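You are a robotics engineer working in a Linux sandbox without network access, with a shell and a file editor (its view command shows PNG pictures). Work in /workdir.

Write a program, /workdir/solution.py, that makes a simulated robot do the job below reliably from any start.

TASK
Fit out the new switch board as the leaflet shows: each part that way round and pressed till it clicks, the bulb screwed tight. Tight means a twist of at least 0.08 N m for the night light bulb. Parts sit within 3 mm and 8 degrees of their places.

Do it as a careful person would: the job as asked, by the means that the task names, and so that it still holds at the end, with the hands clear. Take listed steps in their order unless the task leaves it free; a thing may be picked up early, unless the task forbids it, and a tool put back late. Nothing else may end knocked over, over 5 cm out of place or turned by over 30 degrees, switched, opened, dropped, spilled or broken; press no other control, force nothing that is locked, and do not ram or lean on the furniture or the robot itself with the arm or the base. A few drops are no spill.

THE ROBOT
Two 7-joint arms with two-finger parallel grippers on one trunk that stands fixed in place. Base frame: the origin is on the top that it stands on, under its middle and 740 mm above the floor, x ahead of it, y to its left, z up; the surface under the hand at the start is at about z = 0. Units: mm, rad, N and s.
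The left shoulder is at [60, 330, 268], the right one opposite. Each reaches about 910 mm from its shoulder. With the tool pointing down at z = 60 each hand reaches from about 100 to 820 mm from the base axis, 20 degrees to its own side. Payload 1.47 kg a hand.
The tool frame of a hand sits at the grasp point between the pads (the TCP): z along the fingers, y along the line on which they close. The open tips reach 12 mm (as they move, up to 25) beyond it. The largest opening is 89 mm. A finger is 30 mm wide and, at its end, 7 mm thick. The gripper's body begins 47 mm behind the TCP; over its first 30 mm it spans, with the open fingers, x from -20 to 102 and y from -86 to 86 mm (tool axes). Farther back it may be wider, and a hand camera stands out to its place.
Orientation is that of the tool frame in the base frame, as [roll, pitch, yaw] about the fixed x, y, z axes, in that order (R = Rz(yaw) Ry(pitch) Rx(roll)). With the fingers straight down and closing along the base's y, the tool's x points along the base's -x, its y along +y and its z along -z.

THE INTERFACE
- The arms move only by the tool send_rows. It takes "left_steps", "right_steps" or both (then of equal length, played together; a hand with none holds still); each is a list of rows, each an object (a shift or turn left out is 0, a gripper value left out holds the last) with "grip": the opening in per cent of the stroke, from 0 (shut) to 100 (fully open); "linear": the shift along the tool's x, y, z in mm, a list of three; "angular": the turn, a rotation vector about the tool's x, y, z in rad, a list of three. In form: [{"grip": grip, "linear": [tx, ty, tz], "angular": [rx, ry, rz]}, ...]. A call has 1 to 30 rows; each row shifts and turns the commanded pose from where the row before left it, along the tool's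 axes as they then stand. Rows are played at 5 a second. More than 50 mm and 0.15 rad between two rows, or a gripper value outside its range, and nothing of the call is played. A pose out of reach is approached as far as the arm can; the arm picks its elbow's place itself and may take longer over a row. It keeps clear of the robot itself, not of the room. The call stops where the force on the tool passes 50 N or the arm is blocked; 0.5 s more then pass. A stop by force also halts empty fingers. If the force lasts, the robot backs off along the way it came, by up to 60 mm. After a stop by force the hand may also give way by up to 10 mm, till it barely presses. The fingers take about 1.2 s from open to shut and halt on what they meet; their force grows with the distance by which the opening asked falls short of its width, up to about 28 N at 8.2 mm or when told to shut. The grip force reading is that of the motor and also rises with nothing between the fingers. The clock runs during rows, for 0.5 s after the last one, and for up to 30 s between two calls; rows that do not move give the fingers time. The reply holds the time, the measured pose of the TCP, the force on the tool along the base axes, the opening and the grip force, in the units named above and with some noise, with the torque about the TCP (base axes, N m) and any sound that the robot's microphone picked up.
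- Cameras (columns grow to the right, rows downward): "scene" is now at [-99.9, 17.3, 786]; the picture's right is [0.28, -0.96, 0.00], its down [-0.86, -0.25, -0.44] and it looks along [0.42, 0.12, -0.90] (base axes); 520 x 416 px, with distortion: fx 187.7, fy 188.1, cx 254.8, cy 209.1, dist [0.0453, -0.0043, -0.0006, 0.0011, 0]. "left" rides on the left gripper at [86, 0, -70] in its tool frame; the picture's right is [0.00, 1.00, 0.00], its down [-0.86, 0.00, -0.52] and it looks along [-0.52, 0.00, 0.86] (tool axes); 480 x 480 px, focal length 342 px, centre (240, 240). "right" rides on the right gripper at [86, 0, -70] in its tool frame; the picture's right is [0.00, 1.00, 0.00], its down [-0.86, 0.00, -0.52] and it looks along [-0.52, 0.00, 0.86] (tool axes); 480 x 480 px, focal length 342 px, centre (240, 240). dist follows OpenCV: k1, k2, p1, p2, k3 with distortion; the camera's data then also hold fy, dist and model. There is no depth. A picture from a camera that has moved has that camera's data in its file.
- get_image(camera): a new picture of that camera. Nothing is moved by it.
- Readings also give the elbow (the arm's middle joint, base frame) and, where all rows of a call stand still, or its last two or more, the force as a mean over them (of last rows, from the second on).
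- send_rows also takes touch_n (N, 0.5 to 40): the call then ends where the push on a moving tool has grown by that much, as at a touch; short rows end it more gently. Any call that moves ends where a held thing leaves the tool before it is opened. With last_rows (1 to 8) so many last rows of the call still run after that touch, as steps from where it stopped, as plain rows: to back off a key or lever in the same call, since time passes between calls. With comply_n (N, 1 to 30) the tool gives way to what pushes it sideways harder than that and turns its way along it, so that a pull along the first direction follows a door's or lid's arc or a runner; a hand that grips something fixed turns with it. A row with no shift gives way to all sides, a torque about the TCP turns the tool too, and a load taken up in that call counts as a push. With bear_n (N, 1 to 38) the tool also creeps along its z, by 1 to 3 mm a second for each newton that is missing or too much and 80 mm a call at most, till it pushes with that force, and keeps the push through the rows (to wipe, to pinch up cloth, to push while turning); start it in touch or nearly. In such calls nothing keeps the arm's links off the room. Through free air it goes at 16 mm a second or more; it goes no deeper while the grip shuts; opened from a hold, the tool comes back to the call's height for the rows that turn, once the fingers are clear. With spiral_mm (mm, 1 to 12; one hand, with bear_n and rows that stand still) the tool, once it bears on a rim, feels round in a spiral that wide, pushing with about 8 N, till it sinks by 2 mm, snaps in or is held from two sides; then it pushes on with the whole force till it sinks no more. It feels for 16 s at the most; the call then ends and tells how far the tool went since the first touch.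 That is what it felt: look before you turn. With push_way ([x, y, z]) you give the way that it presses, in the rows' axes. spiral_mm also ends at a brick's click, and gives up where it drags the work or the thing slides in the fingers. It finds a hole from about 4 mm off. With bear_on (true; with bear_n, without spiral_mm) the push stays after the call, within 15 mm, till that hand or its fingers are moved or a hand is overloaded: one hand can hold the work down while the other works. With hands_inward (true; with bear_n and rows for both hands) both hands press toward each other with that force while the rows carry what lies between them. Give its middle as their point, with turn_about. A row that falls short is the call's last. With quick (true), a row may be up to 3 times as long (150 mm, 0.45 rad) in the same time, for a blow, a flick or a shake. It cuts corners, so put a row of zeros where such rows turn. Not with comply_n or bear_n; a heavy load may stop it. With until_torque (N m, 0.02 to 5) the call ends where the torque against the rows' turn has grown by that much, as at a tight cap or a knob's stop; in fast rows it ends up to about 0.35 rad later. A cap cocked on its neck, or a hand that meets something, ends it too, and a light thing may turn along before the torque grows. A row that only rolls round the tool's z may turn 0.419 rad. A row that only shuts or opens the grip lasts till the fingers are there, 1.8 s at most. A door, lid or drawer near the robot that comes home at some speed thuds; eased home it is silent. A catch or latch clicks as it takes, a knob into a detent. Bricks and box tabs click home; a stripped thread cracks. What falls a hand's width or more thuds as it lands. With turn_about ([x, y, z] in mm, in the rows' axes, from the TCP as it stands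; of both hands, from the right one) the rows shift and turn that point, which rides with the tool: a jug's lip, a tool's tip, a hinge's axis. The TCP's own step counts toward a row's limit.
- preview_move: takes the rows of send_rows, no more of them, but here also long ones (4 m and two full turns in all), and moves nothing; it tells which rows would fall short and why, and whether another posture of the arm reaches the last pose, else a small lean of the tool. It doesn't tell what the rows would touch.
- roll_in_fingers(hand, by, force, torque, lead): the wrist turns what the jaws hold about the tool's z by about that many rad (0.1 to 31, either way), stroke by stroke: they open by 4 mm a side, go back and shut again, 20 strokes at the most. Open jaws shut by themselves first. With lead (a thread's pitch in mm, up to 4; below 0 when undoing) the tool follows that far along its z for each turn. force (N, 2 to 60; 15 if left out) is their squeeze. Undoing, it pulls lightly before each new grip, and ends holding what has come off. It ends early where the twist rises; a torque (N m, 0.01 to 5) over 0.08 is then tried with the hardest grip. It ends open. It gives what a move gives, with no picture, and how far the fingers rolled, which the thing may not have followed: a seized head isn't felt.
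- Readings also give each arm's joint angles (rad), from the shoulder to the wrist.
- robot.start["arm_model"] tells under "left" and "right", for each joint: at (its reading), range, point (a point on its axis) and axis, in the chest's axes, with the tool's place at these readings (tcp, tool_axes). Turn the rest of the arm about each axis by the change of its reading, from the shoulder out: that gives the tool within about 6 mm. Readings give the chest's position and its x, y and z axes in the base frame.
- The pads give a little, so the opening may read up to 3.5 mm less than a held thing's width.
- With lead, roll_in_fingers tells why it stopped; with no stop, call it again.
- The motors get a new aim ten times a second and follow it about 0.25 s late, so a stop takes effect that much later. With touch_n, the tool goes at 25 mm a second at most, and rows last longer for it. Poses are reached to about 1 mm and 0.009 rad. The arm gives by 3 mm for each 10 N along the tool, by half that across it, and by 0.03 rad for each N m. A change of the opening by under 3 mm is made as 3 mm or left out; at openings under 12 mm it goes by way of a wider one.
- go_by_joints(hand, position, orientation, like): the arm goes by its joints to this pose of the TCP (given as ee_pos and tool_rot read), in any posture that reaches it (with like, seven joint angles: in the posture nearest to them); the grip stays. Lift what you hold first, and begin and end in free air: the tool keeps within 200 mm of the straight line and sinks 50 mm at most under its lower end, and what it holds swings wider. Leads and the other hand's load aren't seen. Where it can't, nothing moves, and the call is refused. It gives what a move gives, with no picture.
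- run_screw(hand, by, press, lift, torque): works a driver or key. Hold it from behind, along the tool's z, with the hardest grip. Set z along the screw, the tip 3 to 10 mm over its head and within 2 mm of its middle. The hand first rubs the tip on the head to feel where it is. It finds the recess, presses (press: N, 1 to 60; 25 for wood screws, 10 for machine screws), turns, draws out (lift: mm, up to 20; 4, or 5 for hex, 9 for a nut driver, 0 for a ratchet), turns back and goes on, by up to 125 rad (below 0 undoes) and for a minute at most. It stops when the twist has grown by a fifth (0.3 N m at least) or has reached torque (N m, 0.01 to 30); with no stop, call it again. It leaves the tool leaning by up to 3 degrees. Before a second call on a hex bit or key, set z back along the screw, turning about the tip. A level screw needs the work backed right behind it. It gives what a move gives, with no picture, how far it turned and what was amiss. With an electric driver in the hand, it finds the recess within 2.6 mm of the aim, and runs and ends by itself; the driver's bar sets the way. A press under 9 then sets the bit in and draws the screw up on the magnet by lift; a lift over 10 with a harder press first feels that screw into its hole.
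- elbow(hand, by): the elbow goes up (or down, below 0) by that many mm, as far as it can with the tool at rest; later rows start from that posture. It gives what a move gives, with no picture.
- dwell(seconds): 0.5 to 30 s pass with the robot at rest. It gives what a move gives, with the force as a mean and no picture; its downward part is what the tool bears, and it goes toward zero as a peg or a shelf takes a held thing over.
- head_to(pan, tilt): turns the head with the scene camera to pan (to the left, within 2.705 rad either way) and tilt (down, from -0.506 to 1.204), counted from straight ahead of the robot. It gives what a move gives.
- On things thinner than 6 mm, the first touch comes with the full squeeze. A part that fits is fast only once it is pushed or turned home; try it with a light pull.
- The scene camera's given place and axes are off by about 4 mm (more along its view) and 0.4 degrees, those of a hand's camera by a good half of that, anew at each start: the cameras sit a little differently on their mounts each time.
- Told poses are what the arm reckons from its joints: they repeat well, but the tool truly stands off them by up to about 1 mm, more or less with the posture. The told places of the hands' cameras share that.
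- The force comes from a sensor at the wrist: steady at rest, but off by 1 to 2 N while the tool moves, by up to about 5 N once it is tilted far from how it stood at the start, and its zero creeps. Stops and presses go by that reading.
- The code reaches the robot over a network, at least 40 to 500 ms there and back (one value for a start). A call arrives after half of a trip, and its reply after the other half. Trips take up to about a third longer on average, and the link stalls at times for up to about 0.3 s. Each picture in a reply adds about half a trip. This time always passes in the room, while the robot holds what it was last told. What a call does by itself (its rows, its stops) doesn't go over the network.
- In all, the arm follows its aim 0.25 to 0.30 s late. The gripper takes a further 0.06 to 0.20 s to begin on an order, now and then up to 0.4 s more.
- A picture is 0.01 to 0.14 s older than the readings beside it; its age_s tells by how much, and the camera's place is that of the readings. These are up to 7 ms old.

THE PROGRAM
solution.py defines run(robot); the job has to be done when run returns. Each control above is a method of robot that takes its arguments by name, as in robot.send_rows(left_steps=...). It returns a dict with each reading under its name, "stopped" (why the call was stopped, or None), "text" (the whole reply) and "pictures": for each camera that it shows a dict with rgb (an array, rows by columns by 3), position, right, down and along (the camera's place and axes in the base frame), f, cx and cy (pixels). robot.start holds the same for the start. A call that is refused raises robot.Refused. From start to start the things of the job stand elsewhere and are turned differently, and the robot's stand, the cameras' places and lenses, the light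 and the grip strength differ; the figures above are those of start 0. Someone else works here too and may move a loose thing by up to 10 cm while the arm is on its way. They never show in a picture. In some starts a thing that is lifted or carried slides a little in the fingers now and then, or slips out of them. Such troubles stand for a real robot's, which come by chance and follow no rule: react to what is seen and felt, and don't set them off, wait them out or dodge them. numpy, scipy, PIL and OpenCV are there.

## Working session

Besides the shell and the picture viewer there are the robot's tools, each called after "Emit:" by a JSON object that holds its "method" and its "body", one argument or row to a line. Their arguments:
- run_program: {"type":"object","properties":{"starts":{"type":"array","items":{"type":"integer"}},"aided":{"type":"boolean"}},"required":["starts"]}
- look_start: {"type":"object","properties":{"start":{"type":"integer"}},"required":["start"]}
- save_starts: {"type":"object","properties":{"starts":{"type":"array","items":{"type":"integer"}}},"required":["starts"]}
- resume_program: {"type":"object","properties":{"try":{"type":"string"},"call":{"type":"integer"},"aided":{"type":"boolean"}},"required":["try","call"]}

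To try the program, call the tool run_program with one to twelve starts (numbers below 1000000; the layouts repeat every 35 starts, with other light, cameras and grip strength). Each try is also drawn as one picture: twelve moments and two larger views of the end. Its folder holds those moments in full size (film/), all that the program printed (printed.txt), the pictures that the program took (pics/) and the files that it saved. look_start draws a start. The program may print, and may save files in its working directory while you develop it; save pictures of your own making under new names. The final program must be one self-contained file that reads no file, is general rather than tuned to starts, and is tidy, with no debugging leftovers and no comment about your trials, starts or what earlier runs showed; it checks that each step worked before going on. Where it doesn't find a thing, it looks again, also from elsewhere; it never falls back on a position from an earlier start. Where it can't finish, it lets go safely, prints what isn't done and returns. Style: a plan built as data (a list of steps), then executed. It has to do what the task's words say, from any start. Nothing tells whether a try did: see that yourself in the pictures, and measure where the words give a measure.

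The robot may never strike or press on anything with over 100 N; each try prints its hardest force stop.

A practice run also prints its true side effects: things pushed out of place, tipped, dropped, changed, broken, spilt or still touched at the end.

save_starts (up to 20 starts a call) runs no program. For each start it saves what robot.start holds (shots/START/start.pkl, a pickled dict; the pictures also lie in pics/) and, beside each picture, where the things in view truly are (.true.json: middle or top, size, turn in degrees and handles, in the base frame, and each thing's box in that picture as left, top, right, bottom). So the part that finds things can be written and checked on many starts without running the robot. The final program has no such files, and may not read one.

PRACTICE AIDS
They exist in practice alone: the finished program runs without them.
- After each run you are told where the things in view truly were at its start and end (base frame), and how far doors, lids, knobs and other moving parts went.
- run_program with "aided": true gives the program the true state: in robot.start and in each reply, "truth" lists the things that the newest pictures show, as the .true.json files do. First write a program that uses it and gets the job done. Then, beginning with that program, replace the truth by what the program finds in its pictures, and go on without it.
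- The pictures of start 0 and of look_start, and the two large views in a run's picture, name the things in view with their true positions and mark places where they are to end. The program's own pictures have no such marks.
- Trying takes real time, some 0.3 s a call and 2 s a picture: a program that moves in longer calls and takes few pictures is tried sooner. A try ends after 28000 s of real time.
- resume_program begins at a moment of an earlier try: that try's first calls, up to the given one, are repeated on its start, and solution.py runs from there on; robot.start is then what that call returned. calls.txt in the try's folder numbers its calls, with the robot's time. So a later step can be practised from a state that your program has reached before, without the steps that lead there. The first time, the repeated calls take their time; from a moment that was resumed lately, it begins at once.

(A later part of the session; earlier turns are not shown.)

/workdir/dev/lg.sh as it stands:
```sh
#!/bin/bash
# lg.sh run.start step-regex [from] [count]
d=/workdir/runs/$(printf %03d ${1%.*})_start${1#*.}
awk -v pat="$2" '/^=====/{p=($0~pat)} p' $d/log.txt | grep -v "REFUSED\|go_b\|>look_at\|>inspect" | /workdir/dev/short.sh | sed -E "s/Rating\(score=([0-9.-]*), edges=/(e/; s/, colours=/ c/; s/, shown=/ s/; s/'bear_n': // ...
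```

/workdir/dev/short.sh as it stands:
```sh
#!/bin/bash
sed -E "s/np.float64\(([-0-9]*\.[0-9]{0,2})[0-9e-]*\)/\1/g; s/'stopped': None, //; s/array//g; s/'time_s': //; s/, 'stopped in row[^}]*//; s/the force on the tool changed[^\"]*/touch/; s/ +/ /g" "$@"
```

```bash
cd /workdir; W=150 dev/lg.sh 19.19 knob 1 60
```

```text
===== fit the fan speed knob
 #307 t609 l 1 {'grip': 100} [ 21.8 -127.9 99.8] F [ 0.7 -0.6 0.9] w 88.7 
 #308 pic70 left cpu0
 identify 140 fan_speed_knob@[ -3.7 -151.7 8.5] up[0.0, 0.0, 1.0] yaw133 m0.80 z1.9 110 fan_speed_knob@[ -3.7 -151.7 8.5] up[0.0, 0.0, 1.0] yaw-131 m0
 <inspect fan_speed_knob@[ -3.7 -151.7 8.5] up[0.0, 0.0, 1.0] yaw133 m0.80 z1.9 
 <plan_move Move left cost6.0 w25 open39/39 lean15/15 
 >pick fan_speed_knob@[ -3.7 -151.7 8.5] up[0.0, 0.0, 1.0] yaw133 m0.80 z1.9
 #310 pic71 left cpu0
 refit fan speed knob e0.86 c0.39 s1.00
 <confirm fan_speed_knob@[ -3.9 -151.7 8.5] up[0.0, 0.0, 1.0] yaw133 m0.80 z1.9
 #311 t617 l 1 {'grip': 44} [ -4.1 -154.1 92.3] F [ 0.3 -0.4 0.2] w 38.8 
 #312 t618 l 1 [ -4. -154.4 82.9] F [ 0.7 -0.7 0.5] w 38.8 
 #313 t621 l 2 {'touch_n': 6.0} [ -4.5 -154.1 30.8] F [ 0.5 -0.8 0.2] w 38.8 
 #314 t622 l 1 {'grip': 0} [ -4.5 -153.9 30.9] F [ 0.7 -0.9 0.2] w 25.2 
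 #315 pic72 left cpu0
 took [-0.2 -0. 0.1] [0.1 0. 0.1]deg (e0.67 c0.90 s1.0)
 #316 t624 l 1 {'touch_n': 15} [ -4.7 -153.8 45.5] F [ 0.8 -0.8 0.1] w 25.2 
 #317 t625 l 2 [ -4. -153.9 92.9] F [ 0.5 -0.7 0.6] w 25.2 
fit the fan speed knob: the left arm was stopped: stopped (left hand): the held thing left the tool; the commanded pose is now the measured one
 >back_off
 #319 t633 l 3 [ 86.5 -91.3 136.7] F [ 0.6 -1. -0.7] w 0.0 
backing off: the fan speed knob has slipped out of the fingers
 >sweep [ 86. -89.5 0. ]
 #321 t638 l 1 {'grip': 100} [237. -81.9 344.7] F [ 0.5 -0.7 0.1] w 88.7 
 #322 pic73 left cpu0
 <notice 
 + fan_speed_knob@[ -1.5 -80.1 8.5] up[-0.0, 0.0, -1.0] yaw-152 m0.96 z0.7
 #325 pic74 left cpu0
 identify 148 fan_speed_knob@[ -0.4 -79.8 8.5] up[-0.0, 0.0, -1.0] yaw-152 m0.91 z1.3 146 fan_speed_knob@[ -0.4 -79.8 8.5] up[-0.0, 0.0, -1.0] yaw-15 
 #328 pic75 left cpu0
 identify 227 fan_speed_knob@[ -0.1 -79.8 8.5] up[-0.0, 0.0, -1.0] yaw-100 m0.80 z1.3 222 fan_speed_knob@[ -0.2 -79.8 8.5] up[-0.0, 0.0, -1.0] yaw46 m
 #331 pic76 left cpu0
 identify 326 fan_speed_knob@[ -0.5 -79.9 8.5] up[-0.0, 0.0, -1.0] yaw-98 m0.77 z1.3 320 fan_speed_knob@[ -0.5 -79.9 8.5] up[-0.0, 0.0, -1.0] yaw48 m0
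 #334 pic77 left cpu0
 identify 368 fan_speed_knob@[ -0.5 -79.9 8.5] up[-0.0, 0.0, -1.0] yaw-97 m0.71 z1.3 365 fan_speed_knob@[ -0.5 -79.9 8.5] up[-0.0, 0.0, -1.0] yaw19 m0
 <inspect fan_speed_knob@[ -0.5 -79.9 8.5] up[-0.0, 0.0, -1.0] yaw-97 m0.71 z1.3 
 >set_aside fan_speed_knob@[ -0.5 -79.9 8.5] up[-0.0, 0.0, -1.0] yaw-97 m0.71 z1.3
 <set_aside False 
 >shove fan_speed_knob@[ -0.5 -79.9 8.5] up[-0.0, 0.0, -1.0] yaw-97 m0.71 z1.3
 #335 t697 l 1 {'grip': 0} [ 24.1 -80. 173.2] F [ 0.6 -0.3 1.2] w 0.0 cpu17
 #339 t710 l 3 {'touch_n': 6.0} [-34.3 -84.1 32.1] F [ 0.6 -0.5 -0.9] w 0.0 
 #340 t715 l 17 {'touch_n': 6.0} [ 0.7 -119. 32.7] F [ 0.7 -0.7 -1.3] w 0.0 
 #341 t716 l 1 [ -2.6 -115.8 32.2] F [ 0.6 -0.5 -1.1] w 0.0 
 #342 t718 l 3 [ -2.6 -115.4 94.4] F [ 0.9 -0.3 -1.3] w 0.0 
 #345 t729 l 1 {'grip': 100} [ 86.8 -63.4 157.9] F [ 0.8 -0.5 0.7] w 88.4 
 #346 pic78 left cpu0
 refit fan speed knob e0.18 c-0.58 s1.00
 >sweep [ 34.7 -114.7 0. ]
 #349 pic79 left cpu0
 <notice 
 + fan_speed_knob@[ 14.6 -84.4 8.5] up[-0.0, 0.0, -1.0] yaw-124 m0.87 z0.7
 #352 pic80 left cpu0
 identify 133 fan_speed_knob@[ 16.3 -83.8 8.5] up[-0.0, 0.0, -1.0] yaw-126 m0.85 z1.3 132 fan_speed_knob@[ 16.3 -83.8 8.5] up[-0.0, 0.0, -1.0] yaw-179
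 #355 pic81 left cpu0
 identify 211 fan_speed_knob@[ 16.6 -84. 8.5] up[-0.0, 0.0, -1.0] yaw82 m0.73 z1.9 210 fan_speed_knob@[ 16.6 -84. 8.5] up[-0.0, 0.0, -1.0] yaw15 m0.73
 #358 pic82 left cpu0
 identify 280 fan_speed_knob@[ 16.8 -84.1 8.5] up[-0.0, 0.0, -1.0] yaw14 m0.70 z1.9 278 fan_speed_knob@[ 16.7 -84.1 8.5] up[-0.0, 0.0, -1.0] yaw83 m0.
 #361 pic83 left cpu0
 identify 415 fan_speed_knob@[ 16.7 -84.2 8.5] up[-0.0, 0.0, -1.0] yaw45 m0.74 z1.9 409 fan_speed_knob@[ 16.7 -84.3 8.5] up[-0.0, 0.0, -1.0] yaw-169 m
 <inspect fan_speed_knob@[ 16.7 -84.2 8.5] up[-0.0, 0.0, -1.0] yaw45 m0.74 z1.9 
```

```bash
cd /workdir; W=130 dev/lg.sh 19.19 knob 61 200 | grep -v identify | tail -42; cd dev; python3 rp.py 19.19:73,75,79,83 -o
```

```text
Traceback (most recent call last):
 File "solution.py", line 2447, in run
 try: _run(robot)
 ~~~~^^^^^^^
 File "solution.py", line 2346, in run
 if not carry_out(fitter, step):
 ~~~~~~~~~^^^^^^^^^^^^^^
 File "solution.py", line 2439, in carry_out
 ok = _carry_out(fitter, step)
 File "solution.py", line 2332, in carry_out
 step.action(fitter, *step.arguments)
 ~~~~~~~~~~~^^^^^^^^^^^^^^^^^^^^^^^^^
 File "solution.py", line 2223, in fit
 thing = self.set_in(kind, shift(*place))
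 File "solution.py", line 2165, in set_in
 thing = self.fetch(kind, seat)
 File "solution.py", line 2075, in fetch
 self.make_room(thing, seats)
 ~~~~~~~~~~~~~~^^^^^^^^^^^^^^
 File "solution.py", line 2058, in make_room
 self.shove(thing)
 ~~~~~~~~~~^^^^^^^
 File "solution.py", line 2408, in new
 try: r = old(*a, **k)
 ~~~^^^^^^^^^
 File "solution.py", line 2039, in shove
 self.use(hand).set_opening(0)
 ~~~~~~~~~~~~~~~~~~~~~~~~~~^^^
 File "solution.py", line 1160, in set_opening
 self.send([{"grip": float(np.clip(100 * opening / STROKE, 0, 100))}])
 ~~~~~~~~~^^^^^^^^^^^^^^^^^^^^^^^^^^^^^^^^^^^^^^^^^^^^^^^^^^^^^^^^^^^^
 File "solution.py", line 1139, in send
 return self.act("send_rows", **{f"{self.side}_steps": rows}, **options)
 ~~~~~~~~^^^^^^^^^^^^^^^^^^^^^^^^^^^^^^^^^^^^^^^^^^^^^^^^^^^^^^^^
 File "solution.py", line 1133, in act
 reply = self.link.call(control, **arguments)
 File "solution.py", line 2374, in call
 if r.get('time_s', 0) > STATE.get('t0', 0) + 420: raise TimeoutError
 ^^^^^^^^^^^^^^^^^^
TimeoutError
 
TimeoutError()
```

View /workdir/v/a.png

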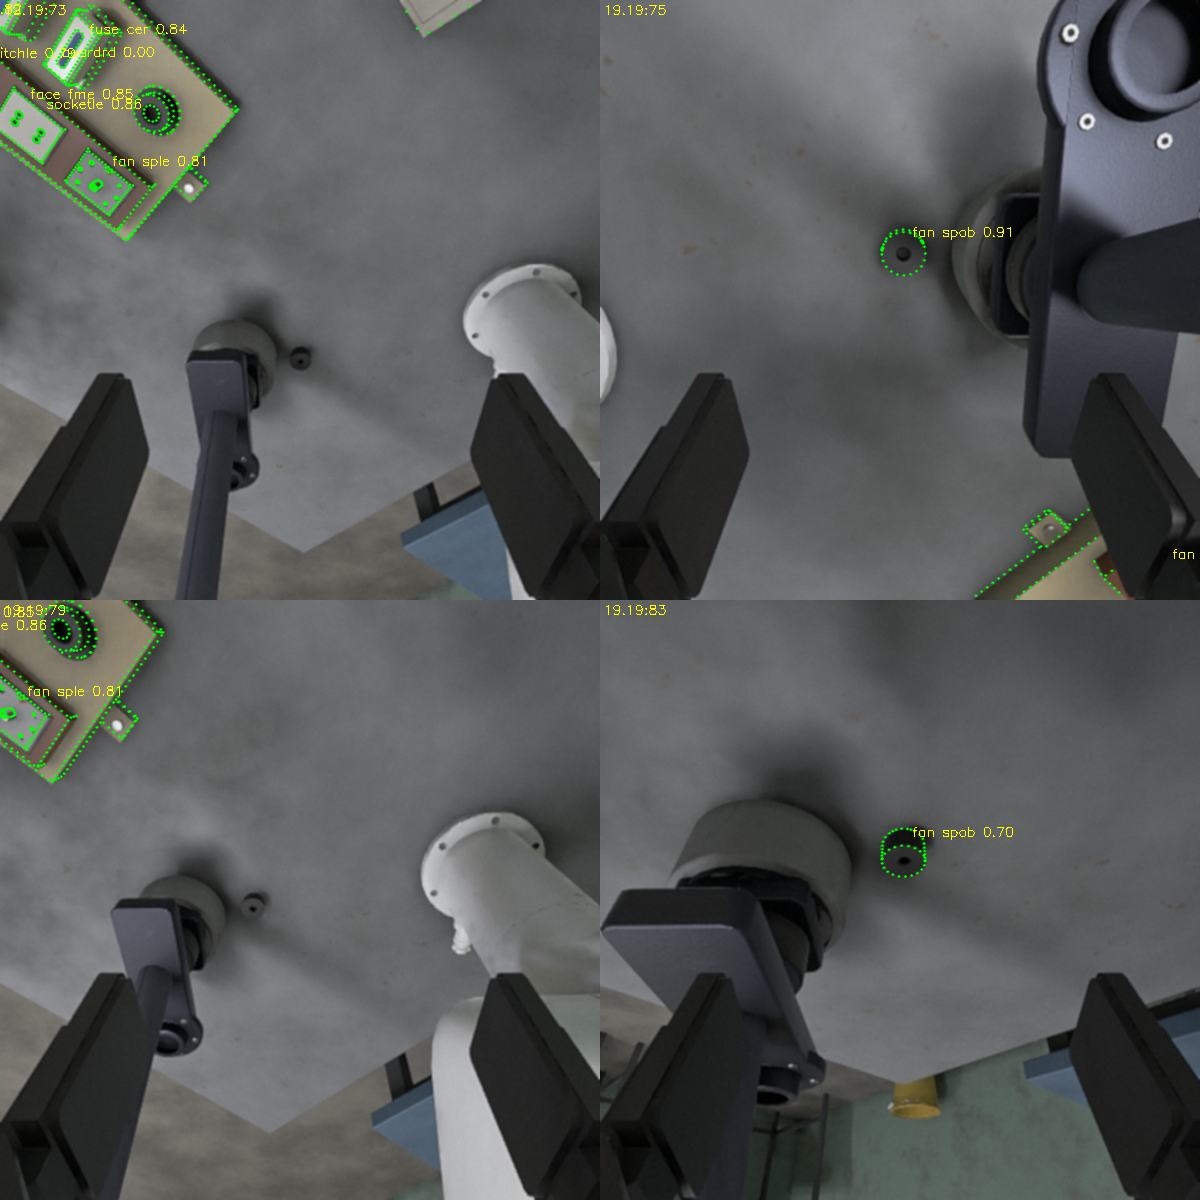

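```bash
cd /workdir; cat src/e_room.py src/f_hand.py
```

```text
# ---------------------------------------------------------------------------- the room

def pole(radius, a, b):
    return np.vstack([ring(radius, z, x, y, 12) for x, y, z in (a, b)])


def fixture(name, solids, pose=UPRIGHT):
    return Thing(Kind(name, Shape([("any", points) for points in solids], pitch=300.0)), pose)


MAST = fixture("mast", [pole(53, (0, 0, 0), (0, 0, 82)), slab(224, 74, 78, 112, -20),
                        pole(22, (0, 0, 100), (-155, 0, 710))])
HEAD = fixture("head", [pole(22, (-155, 0, 710), (-155, 0, 880)), pole(80, (-120, 0, 740), (-120, 0, 900))])
FEET = [fixture("arm's foot", [pole(66, (60, y, 0), (60, y, 25)), slab(60, 70, 0, 70, -8, y)])
        for y in (330, -330)]
NO_WAY_ROUND = fixture("space behind the mast", [np.vstack([pole(20, (0, 0, 100), (-155, 0, 710)),
                                                            pole(20, (-900, 0, 0), (-900, 0, 900))])])
FIXTURES = [MAST, HEAD, *FEET, NO_WAY_ROUND]
BENCH_LOW, BENCH_HIGH = np.array([(-660, -372), (660, 464)])    # the bench's top, in the board's frame
WALL = fixture("wall", [slab(4000, 200, 0, 1500, 0, BENCH_HIGH[1] + 100)])
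FAR = 60.0          # clearances beyond this are all alike


def ball_gaps(balls, others):
    """For each ball, the gap to the nearest of the others."""
    a, b = balls[..., :3], others[..., :3]
    square = np.sum(a * a, -1)[..., None] + np.sum(b * b, -1)[..., None, :] - 2 * a @ b.swapaxes(-1, -2)
    return (np.sqrt(np.maximum(square, 0)) - others[..., None, :, 3]).min(-1) - balls[..., 3]


def carry_balls(poses, balls):
    centres = balls[:, :3] @ poses[..., :3, :3].swapaxes(-1, -2) + poses[..., None, :3, 3]
    return np.concatenate([centres, np.broadcast_to(balls[:, 3:], centres[..., :1].shape)], -1)


class Room:
    """What is known of the bench and of the things on it."""

    def __init__(self):
        self.fixtures = list(FIXTURES)
        self.board = None
        self.things = []
        self.unknown = 300.0        # things not yet seen may be so high
        self.lost_at = None         # where a part that is sought was last known to be
        self.mirages = []           # where a part seemed to be, but was not

    def set_board(self, pose):
        """Put the board at a pose, with the parts that are set in it and the wall behind it."""
        if self.board is None:
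            self.board = Thing(BOARD, pose)
            self.things.append(self.board)
        self.board.pose = pose
        self.fixtures = [*FIXTURES, Thing(WALL.kind, pose)]
        for thing in self.things:
            if thing.seat is not None:
                thing.pose = pose @ thing.seat

    def forget(self, thing):
        self.things = self.others(thing)

    def lose(self, thing):
        self.forget(thing)
        self.lost_at = thing.middle * (1, 1, 0)

    def missing(self, but=()):
        """The kinds of which fewer are known than there are, if these things do not count."""
        known = [thing.kind for thing in self.others(*but)]
        return [kind for kind in (*PARTS, BLOCK) if known.count(kind) < kind.count]

    def credible(self, thing):
        """Whether a thing matches well enough, for the place where it was seen, to be worth a closer look."""
        expected = self.lost_at is not None and math.dist(thing.middle, self.lost_at) < 120
        mirages = sum(math.dist(thing.middle[:2], place[:2]) < 30 for place in self.mirages)
        return thing.match > 0.5 - 0.15 * expected + 0.15 * min(mirages, 2)

    def others(self, *things):
        return [thing for thing in self.things if thing not in things]

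    def loose(self, kinds=PARTS):
        return [thing for thing in self.things if thing.kind in kinds and thing.seat is None]

    def seated(self):
        return [thing for thing in self.things if thing.seat is not None]

    def spots(self):
        """Places spread over the bench."""
        grid = np.mgrid[BENCH_LOW[0]:BENCH_HIGH[0]:40, BENCH_LOW[1]:BENCH_HIGH[1]:40, 15:16]
        return carry(self.board.pose, grid.reshape(3, -1).T)

    def space(self, points, but=()):
        """How far the points are from the nearest thing."""
        return np.min([thing.kind.shape.distance(carry(inverse(thing.pose), points))
                       for thing in self.fixtures + self.others(*but)], 0)

    def floors(self, place):
        """The heights at which a thing with its middle over this place can rest."""
        for thing in self.things:
            if thing.kind.floors and (abs(carry(inverse(thing.pose), place)) < thing.kind.shape.highs[0])[:2].all():
                return thing.kind.floors
        return (0,)

    def has_room_for(self, thing):
        """Whether a thing could be where it is without being sunk in another."""
        return (thing.bottom > min(self.floors(thing.middle)) - 5
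                and self.space(thing.middle[None], self.loose([BOARD, BLOCK]))[0] > 3)

    def inset(self, points):
        """How far the points lie within the bench's rim."""
        if self.board is None:
            return 520 - np.linalg.norm(points[..., :2] - (330, 0), axis=-1)
        local = carry(inverse(self.board.pose), points)[..., :2]
        return np.minimum(local - BENCH_LOW, BENCH_HIGH - local).min(-1)

    def gaps(self, balls, but=()):
        """For each ball, the gap to the bench or to the nearest thing on it."""
        flat = balls.reshape(-1, 4)
        gaps = np.minimum(flat[:, 2] - flat[:, 3], FAR)
        for thing in self.fixtures + self.others(*but):
            shape, local = thing.kind.shape, carry(inverse(thing.pose), flat[:, :3])
            near = np.flatnonzero((abs(local - shape.middle) - shape.half).max(1) - flat[:, 3] < gaps)
            if len(near):
                gaps[near] = np.minimum(gaps[near], shape.distance(local[near]) - flat[near, 3])
        return gaps.reshape(balls.shape[:-1])

    def judge_colours(self, view, last_bench_colour=None):
        """Sort the view's colours against that of the bare bench, which is returned."""
        view.free &= ~view.cover([MAST, *FEET], 2)
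        bare = view.free & (self.inset(view.ground_map(0)) > 0) & ~view.cover(self.things + view.screens, 3)
        if bare.sum() < 5000 and last_bench_colour is not None:
            colour = last_bench_colour
        else:
            colour = np.median(view.log[bare if bare.sum() > 1000 else view.free], 0)
        view.sort_colours(bare, colour)
        return colour


# ---------------------------------------------------------------------------- moving a hand

TOUCH = 6.0                                             # a push that ends a move through free air
ROW_SHIFT, ROW_TURN, MOST_ROWS = 30.0, 0.12, 30
JOINT_SWEEP = np.array([22, 22, 14, 16, 9, 10, 4])      # checks for room along a rad of each joint


def rows_between(start, goal, step=ROW_SHIFT):
    """Rows that take the tool straight from one pose to another."""
    way = inverse(start) @ goal
    spin = rotation_vector(way)
    count = math.ceil(max(np.linalg.norm(way[:3, 3]) / step, np.linalg.norm(spin) / ROW_TURN))
    count = min(max(count, 1), MOST_ROWS - 3)
    return [{"linear": (way[:3, 3] @ turn(spin * k / count)[:3, :3] / count).tolist(),
             "angular": (spin / count).tolist()} for k in range(count)]


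class Link:
    """The robot's controls and its latest readings."""

    def __init__(self, robot):
        self.robot = robot
        self.reading = robot.start
        self.clicks = 0

    def call(self, control, **arguments):
        try:
            reply = getattr(self.robot, control)(**arguments)
        except self.robot.Refused as refusal:
            raise Trouble(f"{control} was refused: {refusal}") from None
        if "left_ee_pos" in reply:
            self.reading = reply
        self.clicks += any(sound in str(reply.get("heard")) for sound in ("snap", "click"))
        return reply

    def picture(self, camera):
        return self.call("get_image", camera=camera)["pictures"][camera]


class Hand:
    def __init__(self, link, room, side):
        self.link, self.room, self.side = link, room, side
        start = link.robot.start
        chest = axes(np.array(start["chest axes"][1]), start["chest axes"][2], start["chest position"])
        self.arm = Arm(start["arm_model"][side], chest)
        self.other = None
        self.parking = self.posture     # where it waits while the other hand works
        self.mounts = []            # measurements of how the camera sits off its told place
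        self.bench_colour = None    # as this camera shows it
        self.load = None            # the thing in the fingers
        self.hold = None            # its pose in the tool's frame
        self.aim = self.pose        # the pose that the tool was last told to take
        self.dead_ends = []         # postures to or from which no way was found

    def read(self, name):
        return np.array(self.link.reading[f"{self.side}_{name}"], float)

    @property
    def pose(self):
        T = shift(*self.read("ee_pos"))
        T[:3, :3] = Rotation.from_euler("xyz", self.read("tool_rot")).as_matrix()
        return T

    @property
    def posture(self):
        return self.read("joint angles")

    @property
    def opening(self):
        return float(np.clip(self.read("width"), 0, STROKE))

    def balls(self, posture=None):
        posture = self.posture if posture is None else posture
        return np.vstack([self.arm.balls(posture), carry_balls(self.arm.tool(posture), hand_balls(self.opening))])

    def clearance(self, postures, opening, other_posture):
        """For each posture, the least gap between the arm, with its load, and anything else."""
        own = hand_balls(opening)
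        if self.load:
            edge = carry(self.hold, self.load.kind.shape.edge[::6])
            own = np.vstack([own, np.column_stack([edge, np.zeros(len(edge))])])
        hand, arm, link = carry_balls(self.arm.tool(postures), own), self.arm.balls(postures), self.arm.link
        outer, other = hand[:, own[:, 3] != PAD_THICKNESS / 2], self.other.balls(other_posture)[None]
        return np.minimum.reduce([
            self.room.gaps(np.concatenate([hand, arm[:, link > 1]], 1), [self.load]).min(1),
            (hand[..., 2] - hand[..., 3]).min(1) - self.room.unknown,
            ball_gaps(outer, other).min(1) - 25,
            ball_gaps(arm[:, link > 1], other).min(1) - 15,
            ball_gaps(outer, arm[:, link < 4]).min(1) - 10,
            2 * (ball_gaps(arm[:, link == 5], arm[:, link < 3]).min(1) - 16),
            ball_gaps(hand[:, own[:, 2] > -120], arm[:, (link == 4) | (link == 5)]).min(1)])

    def act(self, control, **arguments):
        reply = self.link.call(control, **arguments)
        if self.load:
            self.load.pose = self.pose @ self.hold
        return reply

    def send(self, rows, **options):
        return self.act("send_rows", **{f"{self.side}_steps": rows}, **options)

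    def glide(self, goal, step=ROW_SHIFT, **options):
        """Move the tool straight toward a pose; tells whether it got there."""
        reply = self.send(rows_between(self.aim, goal, step), **options)
        distance, angle = gap(self.pose, goal)
        arrived = not reply["stopped"] and distance < 3 and angle < 0.03
        self.aim = goal if arrived else self.pose
        return arrived

    def bear(self, force, rows=6, **options):
        """Push straight down with this force for so many rows; gives the robot's report."""
        reply = self.send([{}] * rows, bear_n=force, push_way=(-Z @ self.pose[:3, :3]).tolist(), **options)
        self.aim = self.pose
        return reply["text"]

    def rise(self, height, **options):
        return self.glide(shift(z=height) @ self.aim, **options)

    def set_opening(self, opening):
        if abs(opening - self.opening) > 1:
            self.send([{"grip": float(np.clip(100 * opening / STROKE, 0, 100))}])

    def passable(self, start, goal, margin, ceiling):
        """Whether the joints may turn evenly from one posture to the other; margin(postures) is the room needed."""
        postures = np.linspace(start, goal, 3 + int(abs(goal - start) @ JOINT_SWEEP))
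        places = self.arm.tool(postures)[:, :3, 3]
        line = np.linspace(places[0], places[-1], len(places))
        if self.load and self.room.inset(places).min() < min(40, self.room.inset(self.pose[:3, 3]) - 20):
            return False
        return (np.linalg.norm(places - line, axis=1).max() < 170
                and line[:, 2].min() - 40 < places[:, 2].min() and places[:, 2].max() < ceiling
                and (self.clearance(postures, self.opening, self.other.posture) > margin(postures)).all())

    def shortened(self, stops, margin, ceiling=math.inf):
        """As few of the stops as lead from the first to the last; None if they do not."""
        way, at = [], 0
        while at < len(stops) - 1:
            at = next((k for k in range(len(stops) - 1, at, -1)
                       if self.passable(stops[at], stops[k], margin, ceiling)), None)
            if at is None:
                return None
            way.append(stops[at])
        return way

    def plain_route(self, goal, margin):
        """Postures that lead to the goal, up and over, with the tool as low as may be; or None."""
        line = np.linspace(self.posture, goal, 7)
        natural = self.arm.tool(line)
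        straight = np.linspace(natural[0, :3, 3], natural[-1, :3, 3], len(line))
        outward = unit((natural[:, :3, 3] - self.arm.shoulder) * (1, 1, 0))
        tracks = (straight, natural[:, :3, 3], *(self.arm.shoulder + radius * outward for radius in (400, 260)))
        for rise, places in itertools.product((0, 35, 80, 150, 250), tracks):
            wanted = natural.copy()
            wanted[:, :2, 3], wanted[:, 2, 3] = places[:, :2], straight[:, 2] + rise
            raised = shift(z=rise) @ natural[[0, -1]]
            stops = self.arm.solve(np.array([raised[0], *wanted, raised[1]]), line[[0, *range(7), -1]], 10)[0]
            way = self.shortened([line[0], *stops, goal], margin, wanted[:, 2, 3].max() + 60)
            if way:
                return way
        return None

    def winding_route(self, goal, margin):
        """Postures that lead to the goal, found by growing a random tree of ways from either end; or None."""
        def extend(tree, aim):
            way = min(tree, key=lambda way: abs(way[-1] - aim) @ JOINT_SWEEP)
            stop = way[-1] + (aim - way[-1]) * min(1, 12 / (abs(aim - way[-1]) @ JOINT_SWEEP + 1e-9))
            if not self.passable(way[-1], stop, margin, math.inf):
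                return None
            tree.append(way + [stop])
            return tree[-1]

        chance, trees = np.random.default_rng(), ([[self.posture]], [[goal]])
        for side in (0, 1) * 400:
            between = self.posture + chance.random() * (goal - self.posture)
            aim = np.clip(chance.normal(between, 0.6), self.arm.low + 0.1, self.arm.high - 0.1)
            other = way = extend(trees[side], aim)
            while other:
                other = extend(trees[1 - side], way[-1])
                if other and np.allclose(other[-1], way[-1]):
                    return self.shortened((way + other[-2::-1])[::1 - 2 * side], margin)
        return None

    def route(self, goal, searches):
        """Postures that lead to the goal with as much room as can be had, though less near its ends; or None."""
        def margin(wanted, postures):
            progress = abs(postures[:, None] - ends) @ JOINT_SWEEP
            return np.minimum(wanted, (at_ends + wanted * progress / 10).min(1))

        ends = np.array([self.posture, goal])
        at_ends = self.clearance(ends, self.opening, self.other.posture) - 3
        for search, wanted in searches:
            way = search(goal, functools.partial(margin, wanted))
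            if way:
                return way
        return None

    def turn_joints(self, goal):
        """Turn the joints evenly to a posture; tells whether the robot would do it."""
        pose = self.arm.tool(goal)
        try:
            reply = self.act("go_by_joints", hand=self.side, position=pose[:3, 3].tolist(), like=goal.tolist(),
                             orientation=Rotation.from_matrix(pose[:3, :3]).as_euler("xyz").tolist())
        except Trouble:
            return False
        self.aim = self.pose if reply["stopped"] else pose
        if reply["stopped"]:
            raise Trouble(f"the {self.side} arm was stopped: {reply['stopped']}")
        return True

    def hop(self, goal):
        """Go to a posture, in stages if the robot will not do it in one; tells whether it got there."""
        for _ in range(8):
            start = self.posture
            if self.turn_joints(goal) or gap(self.pose, self.arm.tool(goal)) @ np.array([1, 100]) < 4:
                return True
            if not any(self.turn_joints(start + share * (goal - start)) for share in (0.5, 0.7, 0.3, 0.15)):
                share = min(1, 0.3 / abs(goal - start).max())
                self.glide(self.arm.tool(start + share * (goal - start)))
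            if abs(self.posture - start).max() < 0.01:
                break
        return False

    def travel(self, goal):
        """Go to a posture by a clear way, and by another if the robot will not take that one."""
        if abs(goal - self.posture).max() < 0.02:
            return
        plain = [(self.plain_route, 22), (self.plain_route, 10)]
        winding = [(self.winding_route, 10), (self.winding_route, 3)]
        for searches in (plain + winding, winding, winding):
            way = self.route(goal, searches)
            if way is None:
                break
            if all(map(self.hop, way)):
                return
        self.dead_ends += [goal, self.posture] if self.load else [goal, goal]
        raise Trouble(f"there is no clear way for the {self.side} arm")

    def choose_parking(self):
        """Find the folded posture, within a free swing, that is farthest from where the other arm will work."""
        bearings = np.arange(-2.4, 2.5, 0.15)
        now = abs(bearings - self.arm.bearing(self.pose[:3, 3])).argmin()
        work = np.linspace(self.other.arm.shoulder, self.room.board.middle, 6)[:, :2]
        options = []
        for lean, bend in ((-0.7, 2.2), (-0.35, 1.9)):
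            postures = np.array([(bearing, lean, 0, bend, 0, np.pi - lean - bend, 0) for bearing in bearings])
            balls = np.array([self.balls(posture)[np.count_nonzero(self.arm.link < 3):] for posture in postures])
            gaps = self.room.gaps(balls).min(1)
            swing = np.array([gaps[min(k, now):max(k, now) + 1].min() for k in range(len(gaps))])
            cost = crowding(self.clearance(postures, STROKE, self.other.posture), 40) + 50 * (swing < min(gaps[now], 20))
            cost -= np.linalg.norm(balls[:, :, None, :2] - work, axis=-1).min((1, 2)) / 50
            options += zip(cost + 0.3 * abs(bearings - bearings[now]), postures)
        self.parking = cheapest(options)[1]

    def reach(self, poses, opening=STROKE, coming_from=None):
        """The cost and the best posture for the first pose, from which the tool can glide to the others."""
        if any(np.linalg.norm(pose[:3, 3] - self.arm.shoulder) > REACH for pose in poses):
            return math.inf, None
        first, cost = self.arm.postures(poses[0])
        if not len(first):
            return math.inf, None
        first, cost = first[:10], cost[:10] + sum(self.likeness(first[:10], end) for end in self.dead_ends)
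        cost = cost + 0.12 * abs(first - (self.posture if coming_from is None else coming_from)).sum(1)
        cost += crowding(self.clearance(first, opening, self.other.parking) - 8, 25)
        for pose in poses[1:]:
            postures, reached = self.arm.solve(pose, first)
            links = self.arm.balls(postures)[:, self.arm.link > 1]
            cost += np.where(reached, self.arm.strain(postures), math.inf) / (len(poses) - 1)
            cost += crowding(self.room.gaps(links).min(1) - 8, 40)
        return cost.min(), first[cost.argmin()]

    def likeness(self, postures, failed):
        """The cost of postures for being like one that has failed, in their joints or in the tool's place."""
        apart = np.linalg.norm((self.arm.tool(postures) - self.arm.tool(failed))[:, :3, 3], axis=1)
        return 4 * (abs(postures - failed).max(1) < 0.7) + 2 * (apart < 50)

    def awkwardness(self, places):
        """How badly the places suit this arm for being far from it or close to it."""
        distance = np.linalg.norm((np.asarray(places) - self.arm.shoulder)[..., :2], axis=-1)
        return (np.maximum(distance - 550, 0) / 130) ** 2 + (np.maximum(260 - distance, 0) / 80) ** 2

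    def look(self):
        """A new picture from this hand's camera."""
        return self.view_of(self.link.picture(self.side))

    def measure_mount(self, picture):
        """See from the open fingers how the camera truly sits on the hand."""
        view, outline = View(picture, CAMERA), finger_outline(self.opening)
        shifts = np.vstack([disc(9, 1) + Z * z for z in range(-9, 10)])
        seen = refine([view], outline, scan([view], outline, [UPRIGHT], shifts, 1)[0][1], [3] * 3 + [0.004] * 3)
        mount = inverse(seen @ CAMERA) @ CAMERA
        self.mounts.append([*mount[:3, 3], *rotation_vector(mount)])

    def view_of(self, picture):
        if len(self.mounts) < 7 and self.opening > STROKE - 1:
            self.measure_mount(picture)
        view = View(picture, self.pose @ CAMERA @ nudge(np.median(self.mounts or [np.zeros(6)], 0)))
        view.screens = [Thing(fingers(self.opening), self.pose)]
        view.block_out(np.vstack([self.arm.balls(self.posture)[self.arm.link < 5], self.other.balls()]))
        self.bench_colour = self.room.judge_colours(view, self.bench_colour)
        return view


def crowding(clearance, ample):
    """The cost of a clearance: none when it is ample, without bounds when there is none."""
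    return np.where(clearance > 0, 4 * np.maximum(1 - clearance / ample, 0) ** 2, math.inf)
```

```bash
cd /workdir; W=130 dev/lg.sh 19.27 bulb 1 200 | grep -v "identify\|File\|\^\^" | head -75; cd dev; cat t29.py t30.py
```

```text
===== screw in the night light bulb
 #352 t715 l 1 {'grip': 100} [527. 406.1 111. ] F [-0.1 -0.5 0.3] w 88.8 
 #353 pic81 left cpu0
 <inspect night_light_bulb@[521.3 399.9 12. ] up[1.0, 0.0, -0.03] yaw118 m0.84 z1.8 
 >set_aside night_light_bulb@[521.3 399.9 12. ] up[1.0, 0.0, -0.03] yaw118 m0.84 z1.8
 <set_aside False 
 >shove night_light_bulb@[521.3 399.9 12. ] up[1.0, 0.0, -0.03] yaw118 m0.84 z1.8
 #354 t730 l 1 {'grip': 0} [526.9 406.1 110.8] F [-0.1 -0.5 0.4] w 0.0 cpu12
 #356 t736 l 3 {'touch_n': 6.0} [530.4 433.5 29.4] F [-0.3 -0.4 0.4] w 0.0 
 #357 t741 l 17 {'touch_n': 6.0} [484.8 414.1 29.7] F [-0.1 -0.2 0.3] w 0.0 
 #358 t742 l 1 [490. 415.9 29.4] F [-0.4 -0.5 0.5] w 0.0 
 #359 t743 l 3 [488.7 416.3 91.3] F [-0.5 -0.4 0.3] w 0.0 
 #361 t749 l 1 {'grip': 100} [481.8 387.2 110.5] F [-0.2 -0.4 0.4] w 88.8 
 #362 pic82 left cpu0
 refit night light bulb e0.23 c-0.99 s1.00
 <notice 
 + night_light_bulb@[521.1 398.5 12. ] up[1.0, 0.0, -0.03] yaw120 m0.88 z1.6
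 #364 pic83 left cpu0
 <inspect night_light_bulb@[521. 398.7 12. ] up[1.0, 0.0, -0.03] yaw119 m0.86 z1.8 
 >set_aside night_light_bulb@[521. 398.7 12. ] up[1.0, 0.0, -0.03] yaw119 m0.86 z1.8
 <set_aside False 
 >shove night_light_bulb@[521. 398.7 12. ] up[1.0, 0.0, -0.03] yaw119 m0.86 z1.8
 #365 t765 l 1 {'grip': 0} [527. 404.5 110.9] F [-0.1 -0.5 0.3] w 0.0 cpu11
 #367 t772 l 3 {'touch_n': 6.0} [530.5 431.7 29.6] F [-0.4 -0.3 0.3] w 0.0 
 #368 t776 l 17 {'touch_n': 6.0} [485. 412.9 29.2] F [-0.4 -0.4 0. ] w 0.0 
 #369 t777 l 1 [488.6 414.2 28.8] F [-0.8 -0.3 0.2] w 0.0 
 #370 t779 l 3 [488.6 414.7 91.4] F [-0.6 -0.4 0. ] w 0.0 
 #372 t785 l 1 {'grip': 100} [481.9 385.8 110.2] F [-0.5 -0.3 0.2] w 88.8 
 #373 pic84 left cpu0
 refit night light bulb e0.27 c-0.99 s1.00
 <notice 
 + night_light_bulb@[521.2 397.7 12. ] up[1.0, 0.0, -0.03] yaw120 m0.88 z1.6
 #375 pic85 left cpu0
 <inspect night_light_bulb@[521.1 397.6 12. ] up[1.0, 0.0, -0.03] yaw119 m0.83 z1.8 
 >set_aside night_light_bulb@[521.1 397.6 12. ] up[1.0, 0.0, -0.03] yaw119 m0.83 z1.8
 <set_aside False 
 >shove night_light_bulb@[521.1 397.6 12. ] up[1.0, 0.0, -0.03] yaw119 m0.83 z1.8
 #376 t802 l 1 {'grip': 0} [526.3 403.4 110.1] F [-0.4 -0.1 0.3] w 0.0 cpu12
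 #378 t810 l 3 {'touch_n': 6.0} [530. 430.9 29.6] F [-0.6 -0.2 0.2] w 0.0 
 #379 t814 l 17 {'touch_n': 6.0} [484.3 412. 29.6] F [-0.4 -0.1 0.1] w 0.0 
 #380 t815 l 1 [489.3 414.4 29.4] F [-0.6 -0.3 0. ] w 0.0 
 #381 t817 l 3 [489.4 413.4 91.4] F [-0.5 -0.1 0. ] w 0.0 
 #383 t822 l 1 {'grip': 100} [481.1 385. 109.8] F [-0.3 -0.2 0.1] w 88.8 
 #384 pic86 left cpu0
 refit night light bulb e0.30 c-0.99 s1.00
 <notice 
 + night_light_bulb@[520.9 396.8 12. ] up[1.0, 0.0, -0.03] yaw121 m0.90 z1.6
 #386 pic87 left cpu0
 <inspect night_light_bulb@[521.5 397.2 12. ] up[1.0, 0.0, -0.03] yaw119 m0.82 z1.8 
 >set_aside night_light_bulb@[521.5 397.2 12. ] up[1.0, 0.0, -0.03] yaw119 m0.82 z1.8
 <set_aside False 
 >shove night_light_bulb@[521.5 397.2 12. ] up[1.0, 0.0, -0.03] yaw119 m0.82 z1.8
 #387 t839 l 1 {'grip': 0} [526.9 402.9 110.8] F [-0.5 -0.4 0.2] w 0.0 cpu11
 #389 t846 l 3 {'touch_n': 6.0} [530. 430.3 29.5] F [-0.4 -0.5 0.2] w 0.0 
 #390 t850 l 17 {'touch_n': 6.0} [485. 411. 28.9] F [-0.3 -0.4 0.2] w 0.0 
 #391 t851 l 1 [489.5 413.7 28.8] F [-0.5 -0.4 0.1] w 0.0 
 #392 t852 l 3 [489.5 413.1 91.5] F [-0.4 -0.5 0.1] w 0.0 
 #394 t858 l 1 {'grip': 100} [482.3 383.6 110.1] F [-0.2 -0.3 0.3] w 88.8 
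 #395 pic88 left cpu0
 refit night light bulb e0.27 c-0.99 s1.00
 <notice 
 + night_light_bulb@[521.1 396.1 12. ] up[1.0, 0.0, -0.03] yaw121 m0.88 z1.6
 #397 pic89 left cpu0
 <inspect night_light_bulb@[520.9 396.5 12. ] up[1.0, 0.0, -0.03] yaw120 m0.84 z1.8 
 >set_aside night_light_bulb@[520.9 396.5 12. ] up[1.0, 0.0, -0.03] yaw120 m0.84 z1.8
 <set_aside False 
 >shove night_light_bulb@[520.9 396.5 12. ] up[1.0, 0.0, -0.03] yaw120 m0.84 z1.8
 #398 t874 l 1 {'grip': 0} [527. 402. 109.9] F [-0.2 -0.4 0.4] w 0.0 cpu11
 #400 t881 l 3 {'touch_n': 6.0} [529.8 429.8 29. ] F [-0.4 -0.4 0.3] w 0.0 
 #401 t885 l 17 {'touch_n': 6.0} [484.2 410.8 29. ] F [-0.2 -0.3 0.1] w 0.0 
 #402 t886 l 1 [489.1 413.1 29.1] F [-0.5 -0.6 0.1] w 0.0 
 #403 t888 l 3 [489. 412.8 91.5] F [-0.4 -0.6 0.3] w 0.0 
 #405 t893 l 1 {'grip': 100} [481.3 383.5 110.1] F [-0.2 -0.3 0.2] w 88.8 
 #406 pic90 left cpu0
 refit night light bulb e0.23 c-0.99 s1.00
from rp import *
for a in sys.argv[1:]:
    n,k,name=a.split(':'); f,v=Run(n).state(int(k)); room=f.room
    th=min([t for t in room.loose() if name in t.kind.name],key=lambda t:math.dist(v.pixels(t.middle),(240,200))); print(brief(th)); t0=time.time()
    G=grips_of(th.kind); print(len(G.poses),'grips %.1fs'%(time.time()-t0)); c=grip_costs(room,th,th.pose)[0]; print({w:np.isfinite(c[G.widths==w]).sum() for w in np.unique(G.widths)})
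    f.pick=lambda t,m:print('pick',m.hand.side,m.cost,m.width,m.source.opening,(t.pose@m.grip)[:3,2]); f.put_down=lambda e:0; t0=time.time(); print(f.set_aside(th),time.time()-t0); t0=time.time()
    try: h,hov,A,B=plan_shove(room,f.hands,th); print('shove',h.side,A[:3,3],B[:3,3],A[:3,1],A[:3,2],time.time()-t0)
    except Trouble as e: print(e)
from rp import *
for n,k,kind,seat in (('17.17',58,SWITCH,(-43,FRONT_ROW,POCKET_FLOOR)),('17.17',13,BREAKER,(-88,BACK_ROW,POCKET_FLOOR))):
    f,v=Run(n).state(k); room=f.room
    th=min(room.loose([kind]),key=lambda t:t.middle[0]); print(brief(th)); t0=time.time()
    seats=[room.board.pose@shift(*seat)]
    m=plan_move(room,f.hands,th,th.pose,seats); print(m and m.cost,time.time()-t0)
    f.pick=lambda t,m:print('pick',m.hand.side,m.cost,m.width,m.target.pose[:3,3]); f.put_down=lambda e:0; t0=time.time(); print(f.set_aside(th,seats),time.time()-t0)
```

```bash
cd /workdir/dev; python3 rp.py 19.27:81,83,85,89 -o; python3 t29.py 19.27:85:bulb
```

```text
night_light_bulb@[521.2 397.7  12. ] up[1.0, 0.0, -0.03] yaw120 m0.88 z1.6
3964 grips 0.6s
{np.float64(12.0): np.int64(0), np.float64(24.0): np.int64(0), np.float64(56.0): np.int64(0)}
False 7.28662896156311
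shove left [530.2  430.8   29.13] [484.01 411.67  29.13] [ 0.36 -0.86  0.37] [ 0.14 -0.34 -0.93] 2.360218048095703
```

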